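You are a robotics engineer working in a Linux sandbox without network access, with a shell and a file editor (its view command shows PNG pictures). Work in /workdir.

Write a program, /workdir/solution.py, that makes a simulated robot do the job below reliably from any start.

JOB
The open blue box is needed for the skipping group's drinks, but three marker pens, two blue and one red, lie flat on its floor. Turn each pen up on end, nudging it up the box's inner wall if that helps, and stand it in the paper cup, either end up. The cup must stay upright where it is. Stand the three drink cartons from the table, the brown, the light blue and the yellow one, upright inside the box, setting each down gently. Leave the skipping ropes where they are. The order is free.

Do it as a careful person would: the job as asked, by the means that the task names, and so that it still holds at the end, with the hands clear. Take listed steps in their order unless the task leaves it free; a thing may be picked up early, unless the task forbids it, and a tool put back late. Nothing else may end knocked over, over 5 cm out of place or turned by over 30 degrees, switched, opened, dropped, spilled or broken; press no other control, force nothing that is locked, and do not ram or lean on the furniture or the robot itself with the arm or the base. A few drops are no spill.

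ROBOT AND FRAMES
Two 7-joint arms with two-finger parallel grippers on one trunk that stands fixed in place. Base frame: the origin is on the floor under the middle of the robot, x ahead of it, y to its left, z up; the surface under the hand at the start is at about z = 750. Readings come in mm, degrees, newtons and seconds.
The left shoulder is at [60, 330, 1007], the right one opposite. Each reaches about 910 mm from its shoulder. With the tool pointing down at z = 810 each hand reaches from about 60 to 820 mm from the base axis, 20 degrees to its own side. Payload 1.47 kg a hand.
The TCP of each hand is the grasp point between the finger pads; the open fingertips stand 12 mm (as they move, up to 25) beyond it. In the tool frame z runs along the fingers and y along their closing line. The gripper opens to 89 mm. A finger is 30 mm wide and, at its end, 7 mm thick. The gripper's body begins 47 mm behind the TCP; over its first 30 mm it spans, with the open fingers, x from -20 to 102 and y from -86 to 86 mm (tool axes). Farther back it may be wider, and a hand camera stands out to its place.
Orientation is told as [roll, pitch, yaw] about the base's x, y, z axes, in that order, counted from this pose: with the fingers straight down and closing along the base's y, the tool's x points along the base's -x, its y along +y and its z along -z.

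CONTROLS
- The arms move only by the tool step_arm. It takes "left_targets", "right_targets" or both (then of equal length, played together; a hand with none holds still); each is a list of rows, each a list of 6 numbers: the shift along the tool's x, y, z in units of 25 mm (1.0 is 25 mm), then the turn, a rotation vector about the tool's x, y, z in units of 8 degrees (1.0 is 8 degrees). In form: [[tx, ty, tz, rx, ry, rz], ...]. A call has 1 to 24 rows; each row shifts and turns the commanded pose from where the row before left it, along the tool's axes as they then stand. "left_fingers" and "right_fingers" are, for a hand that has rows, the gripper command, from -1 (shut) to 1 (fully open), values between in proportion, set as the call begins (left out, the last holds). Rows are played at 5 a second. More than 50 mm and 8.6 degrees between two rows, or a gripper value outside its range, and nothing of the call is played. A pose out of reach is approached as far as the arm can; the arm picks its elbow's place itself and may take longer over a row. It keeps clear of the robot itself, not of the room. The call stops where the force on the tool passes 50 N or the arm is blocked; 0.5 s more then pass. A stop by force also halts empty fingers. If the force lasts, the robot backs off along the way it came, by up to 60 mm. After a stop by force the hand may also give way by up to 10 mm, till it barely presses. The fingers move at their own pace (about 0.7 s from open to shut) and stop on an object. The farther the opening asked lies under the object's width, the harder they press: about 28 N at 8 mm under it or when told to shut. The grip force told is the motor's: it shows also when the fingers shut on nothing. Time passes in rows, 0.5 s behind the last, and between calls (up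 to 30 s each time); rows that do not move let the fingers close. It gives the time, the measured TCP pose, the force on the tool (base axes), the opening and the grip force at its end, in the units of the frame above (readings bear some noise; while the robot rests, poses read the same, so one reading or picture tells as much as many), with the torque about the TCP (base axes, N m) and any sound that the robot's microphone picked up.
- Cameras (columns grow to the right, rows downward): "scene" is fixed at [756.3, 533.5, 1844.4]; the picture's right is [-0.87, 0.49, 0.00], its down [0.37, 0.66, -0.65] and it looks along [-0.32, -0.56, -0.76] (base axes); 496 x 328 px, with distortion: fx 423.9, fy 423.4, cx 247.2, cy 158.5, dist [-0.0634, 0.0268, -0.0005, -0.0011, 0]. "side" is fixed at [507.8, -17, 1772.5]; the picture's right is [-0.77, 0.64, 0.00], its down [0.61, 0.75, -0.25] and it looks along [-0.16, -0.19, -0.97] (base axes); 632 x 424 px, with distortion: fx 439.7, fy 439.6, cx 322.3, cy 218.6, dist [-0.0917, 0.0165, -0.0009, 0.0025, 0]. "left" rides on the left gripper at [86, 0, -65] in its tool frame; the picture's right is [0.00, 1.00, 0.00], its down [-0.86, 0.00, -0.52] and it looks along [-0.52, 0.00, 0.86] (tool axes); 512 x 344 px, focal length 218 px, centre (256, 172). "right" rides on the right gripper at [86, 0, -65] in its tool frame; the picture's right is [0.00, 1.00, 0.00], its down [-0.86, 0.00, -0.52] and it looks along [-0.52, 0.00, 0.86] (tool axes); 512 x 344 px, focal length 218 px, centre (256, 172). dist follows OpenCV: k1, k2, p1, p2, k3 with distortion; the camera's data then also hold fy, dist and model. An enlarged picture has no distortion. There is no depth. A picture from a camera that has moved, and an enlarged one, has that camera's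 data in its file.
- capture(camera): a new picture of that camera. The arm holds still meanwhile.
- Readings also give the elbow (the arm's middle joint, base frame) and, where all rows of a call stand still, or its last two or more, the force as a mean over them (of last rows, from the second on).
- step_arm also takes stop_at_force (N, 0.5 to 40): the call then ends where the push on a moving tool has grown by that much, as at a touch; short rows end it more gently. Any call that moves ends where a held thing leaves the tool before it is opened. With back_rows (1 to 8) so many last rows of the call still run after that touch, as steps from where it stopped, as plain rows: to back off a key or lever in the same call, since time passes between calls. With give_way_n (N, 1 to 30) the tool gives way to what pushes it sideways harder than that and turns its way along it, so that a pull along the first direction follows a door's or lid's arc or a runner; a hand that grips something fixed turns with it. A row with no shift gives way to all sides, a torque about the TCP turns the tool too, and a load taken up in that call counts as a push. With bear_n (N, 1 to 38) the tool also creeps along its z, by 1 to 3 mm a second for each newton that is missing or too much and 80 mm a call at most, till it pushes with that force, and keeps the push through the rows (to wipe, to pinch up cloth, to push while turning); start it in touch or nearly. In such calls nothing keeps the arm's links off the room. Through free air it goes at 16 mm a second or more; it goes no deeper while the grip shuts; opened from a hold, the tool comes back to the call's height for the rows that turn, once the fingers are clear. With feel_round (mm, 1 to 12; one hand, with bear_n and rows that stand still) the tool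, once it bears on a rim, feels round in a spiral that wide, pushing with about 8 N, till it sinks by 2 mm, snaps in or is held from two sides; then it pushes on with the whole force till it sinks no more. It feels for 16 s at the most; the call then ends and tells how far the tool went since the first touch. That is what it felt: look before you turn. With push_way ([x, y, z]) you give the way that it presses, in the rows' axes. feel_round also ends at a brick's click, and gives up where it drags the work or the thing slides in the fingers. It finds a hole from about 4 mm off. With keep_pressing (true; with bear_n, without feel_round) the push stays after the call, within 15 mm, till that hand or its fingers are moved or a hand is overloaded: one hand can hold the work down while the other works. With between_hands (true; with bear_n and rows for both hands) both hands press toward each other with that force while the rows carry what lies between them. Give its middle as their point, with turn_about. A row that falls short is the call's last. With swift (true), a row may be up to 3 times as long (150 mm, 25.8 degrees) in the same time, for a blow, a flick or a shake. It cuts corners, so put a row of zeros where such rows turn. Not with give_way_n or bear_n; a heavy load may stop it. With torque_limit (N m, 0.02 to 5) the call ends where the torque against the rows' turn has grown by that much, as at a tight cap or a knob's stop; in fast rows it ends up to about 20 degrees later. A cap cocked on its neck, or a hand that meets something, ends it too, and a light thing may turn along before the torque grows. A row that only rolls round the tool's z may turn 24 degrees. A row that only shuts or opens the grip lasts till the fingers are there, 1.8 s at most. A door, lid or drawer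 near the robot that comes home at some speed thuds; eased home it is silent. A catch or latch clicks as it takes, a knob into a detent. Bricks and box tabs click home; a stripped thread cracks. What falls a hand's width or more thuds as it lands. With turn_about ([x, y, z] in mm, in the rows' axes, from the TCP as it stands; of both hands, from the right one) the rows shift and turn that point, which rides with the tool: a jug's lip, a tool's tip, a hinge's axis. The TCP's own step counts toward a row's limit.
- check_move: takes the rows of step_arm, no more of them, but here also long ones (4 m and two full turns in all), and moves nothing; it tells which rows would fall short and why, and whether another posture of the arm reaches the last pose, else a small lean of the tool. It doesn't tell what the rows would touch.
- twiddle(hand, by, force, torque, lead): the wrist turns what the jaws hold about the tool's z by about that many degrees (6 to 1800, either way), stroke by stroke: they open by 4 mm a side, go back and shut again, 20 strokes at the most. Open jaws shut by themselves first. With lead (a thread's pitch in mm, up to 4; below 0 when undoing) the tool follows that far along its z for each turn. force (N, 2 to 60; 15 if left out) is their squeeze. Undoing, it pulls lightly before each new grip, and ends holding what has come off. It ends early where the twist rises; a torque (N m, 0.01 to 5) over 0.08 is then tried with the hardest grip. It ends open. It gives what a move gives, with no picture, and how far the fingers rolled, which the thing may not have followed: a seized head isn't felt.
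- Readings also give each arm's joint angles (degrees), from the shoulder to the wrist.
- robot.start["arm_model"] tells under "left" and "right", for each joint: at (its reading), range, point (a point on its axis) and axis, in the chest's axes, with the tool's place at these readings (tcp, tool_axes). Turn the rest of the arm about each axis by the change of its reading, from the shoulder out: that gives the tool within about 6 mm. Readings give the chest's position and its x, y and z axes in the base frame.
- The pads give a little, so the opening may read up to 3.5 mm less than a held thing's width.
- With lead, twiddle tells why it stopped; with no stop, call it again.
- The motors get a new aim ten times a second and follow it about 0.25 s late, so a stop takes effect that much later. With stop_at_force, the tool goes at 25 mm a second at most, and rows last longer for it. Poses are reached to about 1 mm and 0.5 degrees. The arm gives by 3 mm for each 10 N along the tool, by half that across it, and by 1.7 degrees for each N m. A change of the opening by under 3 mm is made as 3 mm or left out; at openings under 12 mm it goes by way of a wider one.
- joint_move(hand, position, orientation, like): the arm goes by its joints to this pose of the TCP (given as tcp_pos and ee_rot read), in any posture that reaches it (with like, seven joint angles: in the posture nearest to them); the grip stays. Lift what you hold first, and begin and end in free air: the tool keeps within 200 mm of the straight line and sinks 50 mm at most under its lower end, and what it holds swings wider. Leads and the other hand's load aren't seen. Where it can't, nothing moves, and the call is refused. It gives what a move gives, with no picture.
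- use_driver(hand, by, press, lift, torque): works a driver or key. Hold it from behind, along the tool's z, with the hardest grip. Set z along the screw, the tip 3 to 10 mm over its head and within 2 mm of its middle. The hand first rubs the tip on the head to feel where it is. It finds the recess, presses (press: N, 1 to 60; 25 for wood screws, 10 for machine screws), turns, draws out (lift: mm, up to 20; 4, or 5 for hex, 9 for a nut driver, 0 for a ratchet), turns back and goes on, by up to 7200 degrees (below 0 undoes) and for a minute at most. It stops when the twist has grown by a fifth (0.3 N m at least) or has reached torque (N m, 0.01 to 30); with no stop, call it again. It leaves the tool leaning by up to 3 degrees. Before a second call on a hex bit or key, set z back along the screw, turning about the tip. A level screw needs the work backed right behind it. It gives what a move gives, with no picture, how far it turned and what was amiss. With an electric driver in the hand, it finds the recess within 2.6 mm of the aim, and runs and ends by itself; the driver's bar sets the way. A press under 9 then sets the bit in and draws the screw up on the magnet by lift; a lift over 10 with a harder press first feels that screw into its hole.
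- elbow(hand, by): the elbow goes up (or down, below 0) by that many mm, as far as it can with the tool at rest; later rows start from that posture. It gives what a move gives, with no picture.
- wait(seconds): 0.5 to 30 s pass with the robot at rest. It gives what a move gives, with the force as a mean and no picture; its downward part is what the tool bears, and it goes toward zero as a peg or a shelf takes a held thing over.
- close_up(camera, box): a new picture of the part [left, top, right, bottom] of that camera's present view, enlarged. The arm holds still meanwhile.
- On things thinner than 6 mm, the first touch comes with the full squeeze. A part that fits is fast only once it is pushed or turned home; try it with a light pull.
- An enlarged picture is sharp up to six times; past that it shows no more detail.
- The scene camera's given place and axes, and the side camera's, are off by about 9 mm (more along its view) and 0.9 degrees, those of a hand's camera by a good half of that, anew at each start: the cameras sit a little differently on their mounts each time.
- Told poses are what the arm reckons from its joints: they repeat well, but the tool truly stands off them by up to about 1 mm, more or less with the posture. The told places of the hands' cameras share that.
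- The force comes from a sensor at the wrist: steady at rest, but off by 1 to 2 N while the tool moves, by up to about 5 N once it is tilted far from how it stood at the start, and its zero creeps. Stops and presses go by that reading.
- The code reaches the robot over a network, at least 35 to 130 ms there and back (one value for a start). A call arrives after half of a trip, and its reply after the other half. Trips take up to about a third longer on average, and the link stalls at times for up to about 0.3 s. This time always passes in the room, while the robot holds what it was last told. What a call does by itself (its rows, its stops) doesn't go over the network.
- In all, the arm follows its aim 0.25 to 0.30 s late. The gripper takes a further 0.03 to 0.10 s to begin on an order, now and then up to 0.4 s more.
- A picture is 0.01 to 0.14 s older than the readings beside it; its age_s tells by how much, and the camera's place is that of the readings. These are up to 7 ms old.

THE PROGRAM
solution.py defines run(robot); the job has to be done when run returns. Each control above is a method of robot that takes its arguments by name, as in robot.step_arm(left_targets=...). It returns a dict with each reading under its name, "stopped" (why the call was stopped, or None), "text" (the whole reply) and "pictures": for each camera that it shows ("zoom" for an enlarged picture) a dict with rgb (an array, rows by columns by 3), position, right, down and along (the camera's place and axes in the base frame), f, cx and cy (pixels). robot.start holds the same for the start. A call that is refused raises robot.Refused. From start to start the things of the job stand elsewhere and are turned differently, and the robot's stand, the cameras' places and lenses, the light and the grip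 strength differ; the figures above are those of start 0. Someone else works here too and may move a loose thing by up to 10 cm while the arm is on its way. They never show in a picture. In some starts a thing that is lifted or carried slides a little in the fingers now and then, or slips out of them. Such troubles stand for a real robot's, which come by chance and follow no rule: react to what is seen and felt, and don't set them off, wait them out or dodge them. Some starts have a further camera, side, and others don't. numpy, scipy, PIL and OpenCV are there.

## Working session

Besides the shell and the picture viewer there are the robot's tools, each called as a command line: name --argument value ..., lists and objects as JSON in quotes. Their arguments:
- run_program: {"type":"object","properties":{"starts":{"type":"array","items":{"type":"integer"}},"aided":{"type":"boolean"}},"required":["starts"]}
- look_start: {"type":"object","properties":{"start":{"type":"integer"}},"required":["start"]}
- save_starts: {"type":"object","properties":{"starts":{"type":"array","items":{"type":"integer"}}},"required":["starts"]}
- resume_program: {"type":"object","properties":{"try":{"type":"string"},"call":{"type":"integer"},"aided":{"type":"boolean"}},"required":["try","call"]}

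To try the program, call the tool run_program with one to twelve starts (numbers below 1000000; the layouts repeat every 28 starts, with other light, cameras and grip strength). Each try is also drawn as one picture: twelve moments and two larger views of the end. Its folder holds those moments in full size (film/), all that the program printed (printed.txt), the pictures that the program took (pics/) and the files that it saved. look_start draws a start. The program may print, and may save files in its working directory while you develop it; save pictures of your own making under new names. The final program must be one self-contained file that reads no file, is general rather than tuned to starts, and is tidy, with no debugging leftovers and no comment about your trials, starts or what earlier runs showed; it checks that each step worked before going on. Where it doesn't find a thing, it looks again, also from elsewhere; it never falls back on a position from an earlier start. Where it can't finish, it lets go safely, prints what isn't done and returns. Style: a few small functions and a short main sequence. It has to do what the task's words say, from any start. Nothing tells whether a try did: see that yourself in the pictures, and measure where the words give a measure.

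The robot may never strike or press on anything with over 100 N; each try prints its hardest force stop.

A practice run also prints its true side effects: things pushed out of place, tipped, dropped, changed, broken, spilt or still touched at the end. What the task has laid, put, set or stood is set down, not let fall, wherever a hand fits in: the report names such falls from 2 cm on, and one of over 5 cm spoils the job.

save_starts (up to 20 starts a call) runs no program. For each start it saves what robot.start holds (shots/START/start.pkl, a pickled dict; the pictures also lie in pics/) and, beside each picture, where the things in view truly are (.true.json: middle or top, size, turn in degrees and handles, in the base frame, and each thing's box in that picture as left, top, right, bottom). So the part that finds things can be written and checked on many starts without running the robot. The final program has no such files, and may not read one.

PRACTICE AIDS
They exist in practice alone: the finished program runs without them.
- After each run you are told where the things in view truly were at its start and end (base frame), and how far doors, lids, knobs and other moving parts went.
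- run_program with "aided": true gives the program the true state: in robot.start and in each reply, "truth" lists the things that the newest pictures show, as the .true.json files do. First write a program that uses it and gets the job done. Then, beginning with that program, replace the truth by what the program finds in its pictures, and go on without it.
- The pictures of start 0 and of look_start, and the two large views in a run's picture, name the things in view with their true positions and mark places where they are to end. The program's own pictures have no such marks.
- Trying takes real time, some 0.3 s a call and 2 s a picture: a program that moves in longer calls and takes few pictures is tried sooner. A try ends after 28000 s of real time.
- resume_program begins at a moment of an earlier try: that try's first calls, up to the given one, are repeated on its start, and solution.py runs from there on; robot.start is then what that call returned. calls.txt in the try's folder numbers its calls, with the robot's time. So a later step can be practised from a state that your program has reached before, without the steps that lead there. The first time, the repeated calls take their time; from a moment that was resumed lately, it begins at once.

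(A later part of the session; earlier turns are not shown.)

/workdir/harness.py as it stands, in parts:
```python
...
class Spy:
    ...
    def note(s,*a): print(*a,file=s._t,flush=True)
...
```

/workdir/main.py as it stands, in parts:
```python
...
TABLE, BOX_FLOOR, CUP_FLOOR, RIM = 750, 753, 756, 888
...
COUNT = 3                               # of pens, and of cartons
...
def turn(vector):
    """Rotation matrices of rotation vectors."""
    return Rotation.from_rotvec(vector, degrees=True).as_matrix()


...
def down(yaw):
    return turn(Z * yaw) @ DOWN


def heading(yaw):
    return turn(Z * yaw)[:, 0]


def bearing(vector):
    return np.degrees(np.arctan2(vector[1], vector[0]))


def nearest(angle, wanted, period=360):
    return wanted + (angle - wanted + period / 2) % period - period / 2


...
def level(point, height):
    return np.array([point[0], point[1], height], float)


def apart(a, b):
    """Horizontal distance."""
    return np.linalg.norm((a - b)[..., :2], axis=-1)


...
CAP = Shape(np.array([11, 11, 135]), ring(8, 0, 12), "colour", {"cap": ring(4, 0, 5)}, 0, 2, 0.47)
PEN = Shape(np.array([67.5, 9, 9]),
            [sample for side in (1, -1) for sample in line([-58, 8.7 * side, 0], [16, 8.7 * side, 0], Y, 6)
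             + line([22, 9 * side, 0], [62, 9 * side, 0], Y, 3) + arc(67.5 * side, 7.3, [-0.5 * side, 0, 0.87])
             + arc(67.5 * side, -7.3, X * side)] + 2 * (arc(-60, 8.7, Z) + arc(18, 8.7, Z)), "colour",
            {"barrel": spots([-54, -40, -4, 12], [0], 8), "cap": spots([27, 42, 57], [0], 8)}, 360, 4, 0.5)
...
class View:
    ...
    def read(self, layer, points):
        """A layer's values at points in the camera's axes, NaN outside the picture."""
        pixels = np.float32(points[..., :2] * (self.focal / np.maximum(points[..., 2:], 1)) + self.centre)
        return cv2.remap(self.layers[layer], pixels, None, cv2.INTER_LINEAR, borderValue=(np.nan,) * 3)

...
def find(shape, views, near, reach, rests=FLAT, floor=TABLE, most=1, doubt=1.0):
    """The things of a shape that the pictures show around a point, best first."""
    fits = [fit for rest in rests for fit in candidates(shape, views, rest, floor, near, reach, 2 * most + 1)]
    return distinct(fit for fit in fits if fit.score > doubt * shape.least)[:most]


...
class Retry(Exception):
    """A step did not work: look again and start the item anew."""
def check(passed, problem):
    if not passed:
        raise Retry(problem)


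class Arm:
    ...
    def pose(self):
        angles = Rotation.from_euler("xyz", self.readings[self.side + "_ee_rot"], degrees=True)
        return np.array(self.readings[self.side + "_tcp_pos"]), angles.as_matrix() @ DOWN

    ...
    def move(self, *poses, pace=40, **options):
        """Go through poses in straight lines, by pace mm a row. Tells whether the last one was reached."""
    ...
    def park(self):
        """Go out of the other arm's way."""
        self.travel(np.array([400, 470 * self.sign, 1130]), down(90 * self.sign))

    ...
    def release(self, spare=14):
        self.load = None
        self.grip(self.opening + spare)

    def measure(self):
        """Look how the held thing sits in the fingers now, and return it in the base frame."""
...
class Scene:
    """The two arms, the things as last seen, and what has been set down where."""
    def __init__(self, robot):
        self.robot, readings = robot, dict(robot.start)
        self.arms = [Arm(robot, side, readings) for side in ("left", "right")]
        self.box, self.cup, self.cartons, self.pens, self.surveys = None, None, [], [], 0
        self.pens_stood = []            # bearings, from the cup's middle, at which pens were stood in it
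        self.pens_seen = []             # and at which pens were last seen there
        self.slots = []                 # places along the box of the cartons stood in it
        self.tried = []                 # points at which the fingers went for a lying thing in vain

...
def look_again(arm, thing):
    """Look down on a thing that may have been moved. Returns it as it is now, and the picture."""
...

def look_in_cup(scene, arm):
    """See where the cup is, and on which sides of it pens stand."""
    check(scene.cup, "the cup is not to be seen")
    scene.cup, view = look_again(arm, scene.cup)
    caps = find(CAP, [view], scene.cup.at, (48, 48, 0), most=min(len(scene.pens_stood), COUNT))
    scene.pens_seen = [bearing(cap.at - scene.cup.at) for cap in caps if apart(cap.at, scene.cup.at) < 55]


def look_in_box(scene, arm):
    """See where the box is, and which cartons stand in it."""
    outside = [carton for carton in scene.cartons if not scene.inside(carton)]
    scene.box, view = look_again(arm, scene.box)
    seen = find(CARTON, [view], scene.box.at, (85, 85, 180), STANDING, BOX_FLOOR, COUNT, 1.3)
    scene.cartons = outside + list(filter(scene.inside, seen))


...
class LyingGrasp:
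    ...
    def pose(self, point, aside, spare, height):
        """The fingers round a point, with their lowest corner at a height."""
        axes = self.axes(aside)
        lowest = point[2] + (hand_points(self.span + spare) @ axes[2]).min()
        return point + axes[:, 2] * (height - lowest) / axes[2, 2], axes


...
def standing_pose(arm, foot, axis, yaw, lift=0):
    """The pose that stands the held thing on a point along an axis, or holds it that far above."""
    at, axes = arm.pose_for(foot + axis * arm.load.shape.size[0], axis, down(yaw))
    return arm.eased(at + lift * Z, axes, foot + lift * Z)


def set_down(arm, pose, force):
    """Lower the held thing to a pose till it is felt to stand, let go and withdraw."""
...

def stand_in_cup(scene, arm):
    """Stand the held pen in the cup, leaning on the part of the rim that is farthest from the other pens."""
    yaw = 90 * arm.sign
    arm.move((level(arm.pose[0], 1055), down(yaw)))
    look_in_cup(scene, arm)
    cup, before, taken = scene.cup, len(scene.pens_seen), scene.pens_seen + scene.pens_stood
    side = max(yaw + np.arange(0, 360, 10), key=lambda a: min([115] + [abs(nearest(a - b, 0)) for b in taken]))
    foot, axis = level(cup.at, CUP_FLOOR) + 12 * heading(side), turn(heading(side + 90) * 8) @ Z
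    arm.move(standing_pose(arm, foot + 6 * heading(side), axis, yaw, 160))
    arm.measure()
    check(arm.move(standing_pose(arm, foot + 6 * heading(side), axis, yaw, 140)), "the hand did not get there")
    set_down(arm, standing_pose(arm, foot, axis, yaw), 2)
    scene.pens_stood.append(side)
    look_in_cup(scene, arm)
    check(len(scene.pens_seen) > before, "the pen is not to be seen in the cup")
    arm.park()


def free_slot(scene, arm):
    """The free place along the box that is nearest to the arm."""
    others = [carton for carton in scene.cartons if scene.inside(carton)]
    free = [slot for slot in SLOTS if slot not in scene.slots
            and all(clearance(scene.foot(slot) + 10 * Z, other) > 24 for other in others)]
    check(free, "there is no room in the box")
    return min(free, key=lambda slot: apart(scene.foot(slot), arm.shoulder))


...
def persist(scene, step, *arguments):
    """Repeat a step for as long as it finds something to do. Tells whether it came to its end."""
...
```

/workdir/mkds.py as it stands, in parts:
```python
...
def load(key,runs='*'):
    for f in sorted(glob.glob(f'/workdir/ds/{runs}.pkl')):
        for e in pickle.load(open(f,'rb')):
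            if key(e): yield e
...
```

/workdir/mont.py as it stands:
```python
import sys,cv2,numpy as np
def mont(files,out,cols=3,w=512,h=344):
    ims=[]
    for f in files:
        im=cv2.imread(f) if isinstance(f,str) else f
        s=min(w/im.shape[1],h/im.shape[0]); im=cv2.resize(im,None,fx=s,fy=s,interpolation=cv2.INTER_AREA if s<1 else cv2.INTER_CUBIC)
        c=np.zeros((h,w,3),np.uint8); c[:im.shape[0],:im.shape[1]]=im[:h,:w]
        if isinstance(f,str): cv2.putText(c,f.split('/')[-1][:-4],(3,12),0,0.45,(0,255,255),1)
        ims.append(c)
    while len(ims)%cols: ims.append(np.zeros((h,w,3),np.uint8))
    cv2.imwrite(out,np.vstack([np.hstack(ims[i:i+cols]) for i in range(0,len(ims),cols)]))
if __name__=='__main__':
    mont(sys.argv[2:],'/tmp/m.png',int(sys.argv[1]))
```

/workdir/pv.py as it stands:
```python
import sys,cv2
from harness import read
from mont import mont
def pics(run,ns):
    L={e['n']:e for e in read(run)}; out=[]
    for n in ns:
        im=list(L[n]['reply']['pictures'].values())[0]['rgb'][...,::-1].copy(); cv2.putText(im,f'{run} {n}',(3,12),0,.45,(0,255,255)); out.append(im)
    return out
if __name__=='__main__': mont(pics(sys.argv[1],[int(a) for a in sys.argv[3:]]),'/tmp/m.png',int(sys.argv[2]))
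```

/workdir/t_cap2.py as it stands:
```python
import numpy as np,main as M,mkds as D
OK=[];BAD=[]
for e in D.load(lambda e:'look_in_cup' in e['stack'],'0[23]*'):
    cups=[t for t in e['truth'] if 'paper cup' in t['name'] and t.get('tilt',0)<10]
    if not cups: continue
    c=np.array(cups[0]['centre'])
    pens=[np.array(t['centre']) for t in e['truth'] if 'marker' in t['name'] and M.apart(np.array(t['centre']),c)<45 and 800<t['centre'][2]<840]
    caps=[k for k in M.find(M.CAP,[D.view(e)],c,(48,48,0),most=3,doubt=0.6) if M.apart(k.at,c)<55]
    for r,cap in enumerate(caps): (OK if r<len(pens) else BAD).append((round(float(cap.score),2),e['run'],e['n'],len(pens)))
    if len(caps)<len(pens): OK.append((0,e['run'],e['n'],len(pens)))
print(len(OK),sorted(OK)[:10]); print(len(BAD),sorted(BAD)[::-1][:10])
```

```bash
cd /workdir && sed -i "s/(round(float(cap.score),2),e\['run'\],e\['n'\],len(pens))/(round(float(cap.score),2),e['run'],e['n'],len(pens),e['w']<30)/" t_cap2.py && cat >> t_cap2.py <<'EOF'
print('empty hand',[b for b in sorted(BAD)[::-1] if not b[4]][:10]); print('held',[b[0] for b in sorted(BAD)[::-1] if b[4]])
EOF
python t_cap2.py | tail -2; python pv.py 036_start164 2 166 174
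```

```text
empty hand []
held [0.82, 0.81, 0.8, 0.8, 0.79, 0.79, 0.79, 0.79, 0.79, 0.79, 0.78, 0.78, 0.78, 0.78, 0.78, 0.77, 0.77, 0.77, 0.77, 0.77, 0.76, 0.76, 0.75, 0.75, 0.75, 0.74, 0.69, 0.69, 0.67, 0.64, 0.62, 0.61, 0.6, 0.6, 0.59, 0.58, 0.57, 0.55, 0.54, 0.53, 0.53, 0.52, 0.52, 0.51, 0.51, 0.51, 0.5, 0.5, 0.49, 0.49, 0.48, 0.48, 0.48, 0.47, 0.45, 0.44, 0.41, 0.4, 0.38, 0.35, 0.34]
```

View /tmp/m.png

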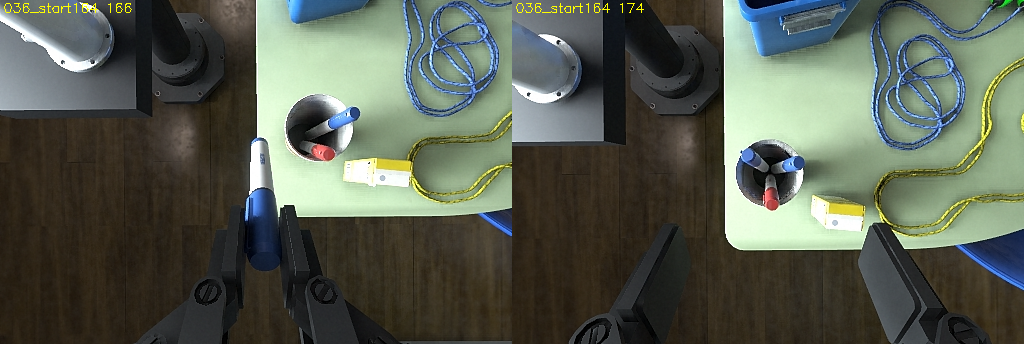

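```bash
cd /workdir && python - <<'EOF'
s=open('main.py').read()
def rep(a,b):
    global s
    assert s.count(a)==1,(a,s.count(a))
    s=s.replace(a,b)
def between(a,b,new):
    global s
    i=s.index(a); j=s.index(b,i); s=s[:i]+new+s[j:]
rep('''        self.pens_stood = []            # bearings, from the cup's middle, at which pens were stood in it
        self.pens_seen = []             # and at which pens were last seen there
''','''        self.sides = []                 # bearings, from the cup's middle, at which pens stand in it
''')
between('def look_in_cup(scene, arm):','def look_in_box','''def look_in_cup(scene, arm):
    """See where the cup is, and return the sides of it on which pens stand, the clearest first.
    Only an empty hand can look straight down into it, so only that look counts the pens."""
    check(scene.cup, "the cup is not to be seen")
    scene.cup, view = look_again(arm, scene.cup)
    caps = find(CAP, [view], scene.cup.at, (48, 48, 0), most=COUNT)
    sides = [bearing(cap.at - scene.cup.at) for cap in caps if apart(cap.at, scene.cup.at) < 55]
    if not arm.load:
        scene.sides = sides
    return sides


''')
between('def stand_in_cup(scene, arm):','def free_slot','''def stand_in_cup(scene, arm):
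    """Stand the held pen in the cup, leaning on the part of the rim that is farthest from the other pens."""
    yaw, before = 90 * arm.sign, len(scene.sides)
    arm.move((level(arm.pose[0], 1055), down(yaw)))
    try:
        taken = look_in_cup(scene, arm)[:before] + scene.sides
        side = max(yaw + np.arange(0, 360, 10), key=lambda a: min([115] + [abs(nearest(a - b, 0)) for b in taken]))
        foot, axis = level(scene.cup.at, CUP_FLOOR) + 12 * heading(side), turn(heading(side + 90) * 8) @ Z
        arm.move(standing_pose(arm, foot + 6 * heading(side), axis, yaw, 160))
        arm.measure()
        check(arm.move(standing_pose(arm, foot + 6 * heading(side), axis, yaw, 140)), "the hand did not get there")
        set_down(arm, standing_pose(arm, foot, axis, yaw), 2)
    finally:
        if not arm.load:
            look_in_cup(scene, arm)
    check(len(scene.sides) > before, "the pen is not to be seen in the cup")
    arm.park()


''')
s=s.replace('scene.pens_seen','scene.sides')
open('main.py','w').write(s)
EOF
grep -n "pens_seen\|pens_stood\|scene.sides" main.py; awk 'length>120' main.py; python -c "import main"; cp main.py main_v11.py
cat >> stress.py <<'EOF'
def cup_drops(robot):
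    """the second pen is let go part way down into the cup, the third beside the cup"""
    scene=Scene(robot); persist(scene,prepare); s0=M.set_down; n=[0]
    def sd(arm,pose,force):
        if arm.load.shape is PEN: n[0]+=1
        if arm.load.shape is PEN and n[0] in (2,3):
            start=arm.pose
            arm.move((pose[0]+40*Z,pose[1]) if n[0]==2 else (start[0]+[90*np.sign(500-start[0][0]),40,0],pose[1]))
            if n[0]==3: arm.move((arm.pose[0]-100*Z,pose[1]),stop_at_force=2)
            arm.release(); robot.wait(seconds=1); arm.move((level(arm.pose[0],start[0][2]),start[1])); robot.note(robot._n,'  DROP',n[0]); raise Retry('test drop')
        s0(arm,pose,force)
    M.set_down=sd
    robot.note(robot._n,'  DROP result',persist(scene,move_next,fetch_pen,stand_in_cup),len(scene.sides))
EOF
cat > solution.py <<'EOF'
import sys; sys.path.insert(0,'/workdir')
import dev,stress
def run(robot): dev.run(robot,stress.cup_drops)
EOF
```

```text
615:        scene.sides = sides
897:    yaw, before = 90 * arm.sign, len(scene.sides)
900:        taken = look_in_cup(scene, arm)[:before] + scene.sides
910:    check(len(scene.sides) > before, "the pen is not to be seen in the cup")
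963:    if len(scene.sides) == COUNT:
1066:    pens, cartons = len(scene.sides), len(scene.stowed())
```

run_program --starts '[156,157,158]' --aided true

```text
start 156: the program ran to its end; ended at 409 s after 254 calls; force stops 0; side effects: none; picture: runs/037_start156/film.png
truly, at the start (base frame, mm): marker pen middle [442.0, -26.0, 762.0], turned -77.0 degrees; paper cup middle [472.0, -394.0, 806.0], turned 131.0 degrees; marker pen middle [408.0, -34.0, 762.0], turned -77.0 degrees; marker pen middle [476.0, -18.0, 762.0], turned -77.0 degrees; cocoa milk carton middle [467.0, 265.0, 802.0], turned 30.0 degrees; blue storage box top [442.0, -26.0, 753.0], turned -77.0 degrees; plain milk carton middle [511.0, 369.0, 802.0], turned 55.0 degrees; banana milk carton middle [464.0, -616.0, 802.0], turned -178.0 degrees; left box clip middle [416.0, 90.0, 857.0], turned to 186.0 degrees (shut 0.0, open 186.0); blue storage box middle [442.0, -26.0, 819.0], turned -77.0 degrees; right box clip middle [468.0, -142.0, 857.0], turned to 186.0 degrees (shut 0.0, open 186.0)
truly, at the end (base frame, mm): marker pen middle [465.0, -417.0, 822.0], turned -112.0 degrees; paper cup middle [472.0, -394.0, 806.0], turned 130.0 degrees; marker pen middle [483.0, -408.0, 821.0], turned -89.0 degrees; marker pen middle [575.0, -329.0, 817.0], turned -116.0 degrees; cocoa milk carton middle [467.0, 265.0, 802.0], turned 30.0 degrees; blue storage box top [442.0, -26.0, 753.0], turned -77.0 degrees; plain milk carton middle [511.0, 369.0, 802.0], turned 55.0 degrees; banana milk carton middle [464.0, -616.0, 802.0], turned -178.0 degrees; right box clip middle [468.0, -142.0, 857.0], turned to 185.9 degrees (shut 0.0, open 186.0)
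truly, parts that move: left box clip turns from 0 (shut) to 186 (open) degrees: 186 at the start, 185.9 to 186 on the way, 185.9 at the end; right box clip turns from 0 (shut) to 186 (open) degrees: 186 at the start, 185.9 to 186 on the way, 185.9 at the end; pink-corded blue plain handle swivel turns from 0 (shut) to 360 (open) degrees: 0 at the start, 0 to 0 on the way, 0 at the end; pink-corded blue counter handle swivel turns from 0 (shut) to 360 (open) degrees: 0 at the start, 0 to 0 on the way, 0 at the end; green counter handle swivel turns from 0 (shut) to 360 (open) degrees: 0 at the start, 0 to 0 on the way, 0 at the end; green plain handle swivel turns from 0 (shut) to 360 (open) degrees: 0 at the start, 0 to 0 on the way, 0 at the end
Trying again: test drop
Trying again: test drop

start 157: the program ran to its end; ended at 452 s after 254 calls; force stops 0; side effects: marker on the floor; picture: runs/037_start157/film.png
truly, at the start (base frame, mm): marker pen middle [501.0, 15.0, 762.0], turned -72.0 degrees; paper cup middle [536.0, -220.0, 806.0], turned 112.0 degrees; marker pen middle [468.0, 4.0, 762.0], turned -72.0 degrees; marker pen middle [534.0, 26.0, 762.0], turned -72.0 degrees; cocoa milk carton middle [587.0, 319.0, 802.0], turned 84.0 degrees; blue storage box top [501.0, 15.0, 753.0], turned -72.0 degrees; plain milk carton middle [533.0, 448.0, 802.0], turned 5.0 degrees; banana milk carton middle [445.0, -365.0, 802.0], turned -4.0 degrees; right box clip middle [537.0, -98.0, 857.0], turned to 186.0 degrees (shut 0.0, open 186.0); blue storage box middle [501.0, 15.0, 819.0], turned -72.0 degrees; left box clip middle [465.0, 128.0, 857.0], turned to 186.0 degrees (shut 0.0, open 186.0)
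truly, at the end (base frame, mm): marker pen middle [536.0, -244.0, 823.0], turned -87.0 degrees; paper cup middle [535.0, -221.0, 806.0], turned 111.0 degrees; marker pen middle [548.0, -208.0, 822.0], turned -66.0 degrees; marker pen middle [441.0, -118.0, 9.0], turned -154.0 degrees; cocoa milk carton middle [587.0, 319.0, 802.0], turned 84.0 degrees; blue storage box top [502.0, 15.0, 753.0], turned -72.0 degrees; plain milk carton middle [533.0, 448.0, 802.0], turned 5.0 degrees; banana milk carton middle [445.0, -365.0, 802.0], turned -4.0 degrees; left box clip middle [466.0, 128.0, 857.0], turned to 185.9 degrees (shut 0.0, open 186.0)
truly, parts that move: right box clip turns from 0 (shut) to 186 (open) degrees: 186 at the start, 185.9 to 186 on the way, 185.9 at the end; left box clip turns from 0 (shut) to 186 (open) degrees: 186 at the start, 185.9 to 186 on the way, 185.9 at the end; pink-corded blue plain handle swivel turns from 0 (shut) to 360 (open) degrees: 0 at the start, 0 to 0 on the way, 0 at the end; pink-corded blue counter handle swivel turns from 0 (shut) to 360 (open) degrees: 0 at the start, 0 to 0 on the way, 0 at the end; green counter handle swivel turns from 0 (shut) to 360 (open) degrees: 0 at the start, 0 to 0 on the way, 0 at the end; green plain handle swivel turns from 0 (shut) to 360 (open) degrees: 0 at the start, 0 to 0 on the way, 0 at the end
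Trying again: test drop
Trying again: test drop

start 158: the program ran to its end; ended at 408 s after 254 calls; force stops 0; side effects: marker on the floor; marker was dropped, not set down; picture: runs/037_start158/film.png
truly, at the start (base frame, mm): marker pen middle [493.0, -223.0, 762.0], turned -78.0 degrees; paper cup middle [549.0, -443.0, 806.0], turned -137.0 degrees; marker pen middle [459.0, -231.0, 762.0], turned -78.0 degrees; marker pen middle [527.0, -216.0, 762.0], turned -78.0 degrees; cocoa milk carton middle [460.0, 39.0, 802.0], turned 140.0 degrees; blue storage box top [493.0, -223.0, 753.0], turned -78.0 degrees; plain milk carton middle [514.0, 402.0, 802.0], turned -77.0 degrees; banana milk carton middle [428.0, -508.0, 802.0], turned 127.0 degrees; left box clip middle [468.0, -107.0, 857.0], turned to 186.0 degrees (shut 0.0, open 186.0); right box clip middle [518.0, -339.0, 857.0], turned to 186.0 degrees (shut 0.0, open 186.0); blue storage box middle [493.0, -223.0, 819.0], turned -78.0 degrees
truly, at the end (base frame, mm): marker pen middle [548.0, -467.0, 823.0], turned -93.0 degrees; paper cup middle [549.0, -443.0, 806.0], turned -137.0 degrees; marker pen middle [572.0, -434.0, 823.0], turned 12.0 degrees; marker pen middle [279.0, -334.0, 9.0], turned -36.0 degrees; cocoa milk carton middle [460.0, 39.0, 802.0], turned 140.0 degrees; blue storage box top [493.0, -223.0, 753.0], turned -78.0 degrees; plain milk carton middle [514.0, 402.0, 802.0], turned -77.0 degrees; banana milk carton middle [428.0, -508.0, 802.0], turned 127.0 degrees; right box clip middle [519.0, -339.0, 857.0], turned to 185.9 degrees (shut 0.0, open 186.0); blue storage box middle [493.0, -223.0, 819.0], turned -78.0 degrees
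truly, parts that move: left box clip turns from 0 (shut) to 186 (open) degrees: 186 at the start, 185.9 to 186 on the way, 185.9 at the end; right box clip turns from 0 (shut) to 186 (open) degrees: 186 at the start, 185.9 to 186 on the way, 185.9 at the end; green counter handle swivel turns from 0 (shut) to 360 (open) degrees: 0 at the start, 0 to 0 on the way, 0 at the end; green plain handle swivel turns from 0 (shut) to 360 (open) degrees: 0 at the start, 0 to 0 on the way, 0 at the end; pink-corded blue plain handle swivel turns from 0 (shut) to 360 (open) degrees: 0 at the start, 0 to 0 on the way, 0 at the end; pink-corded blue counter handle swivel turns from 0 (shut) to 360 (open) degrees: 0 at the start, 0 to 0 on the way, 0 at the end
Trying again: test drop
Trying again: test drop
```

```bash
cd /workdir && for r in 156 157 158; do grep -e "find cap" -e DROP -e "find marker fetch_pen 10" runs/037_start$r/log.txt | cut -c1-120; echo; done
```

```text
92   find cap look_in_cup 1
100   find cap look_in_cup 1 0.93@[469, -430, 885]
129   find cap look_in_cup 1 0.88@[469, -429, 885]
136   DROP 2
138   find cap look_in_cup 1 0.94@[458, -429, 885] 0.82@[481, -429, 885]
192   find cap look_in_cup 1 0.95@[459, -427, 885] 0.87@[483, -429, 885]
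200   DROP 3
202   find cap look_in_cup 1 0.95@[459, -429, 885] 0.81@[484, -430, 885]
253   find marker fetch_pen 10
68   DROP result True 2

92   find cap look_in_cup 1
100   find cap look_in_cup 1 0.86@[535, -256, 885]
129   find cap look_in_cup 1 0.88@[526, -252, 885]
136   DROP 2
138   find cap look_in_cup 1 0.86@[548, -208, 885] 0.84@[536, -256, 885]
192   find cap look_in_cup 1 0.83@[527, -252, 885] 0.72@[537, -214, 885]
200   DROP 3
202   find cap look_in_cup 1 0.87@[547, -207, 885] 0.83@[536, -256, 885]
253   find marker fetch_pen 10
68   DROP result True 2

92   find cap look_in_cup 1 0.56@[601, -404, 885]
100   find cap look_in_cup 1 0.89@[545, -479, 885]
129   find cap look_in_cup 1 0.87@[545, -478, 885]
136   DROP 2
138   find cap look_in_cup 1 0.86@[546, -478, 885] 0.79@[572, -433, 885]
192   find cap look_in_cup 1 0.84@[547, -477, 885] 0.83@[582, -429, 885] 0.78@[563, -440, 885]
200   DROP 3
202   find cap look_in_cup 1 0.88@[546, -479, 885] 0.79@[572, -434, 885]
253   find marker fetch_pen 10
68   DROP result True 2
```

```bash
cd /workdir && cp main.py solution.py && grep -c "" solution.py && grep -n "^import\|^from" solution.py
```

```text
1068
7:from collections import namedtuple
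8:from itertools import product
10:import cv2
11:import numpy as np
12:from scipy.spatial.transform import Rotation
```

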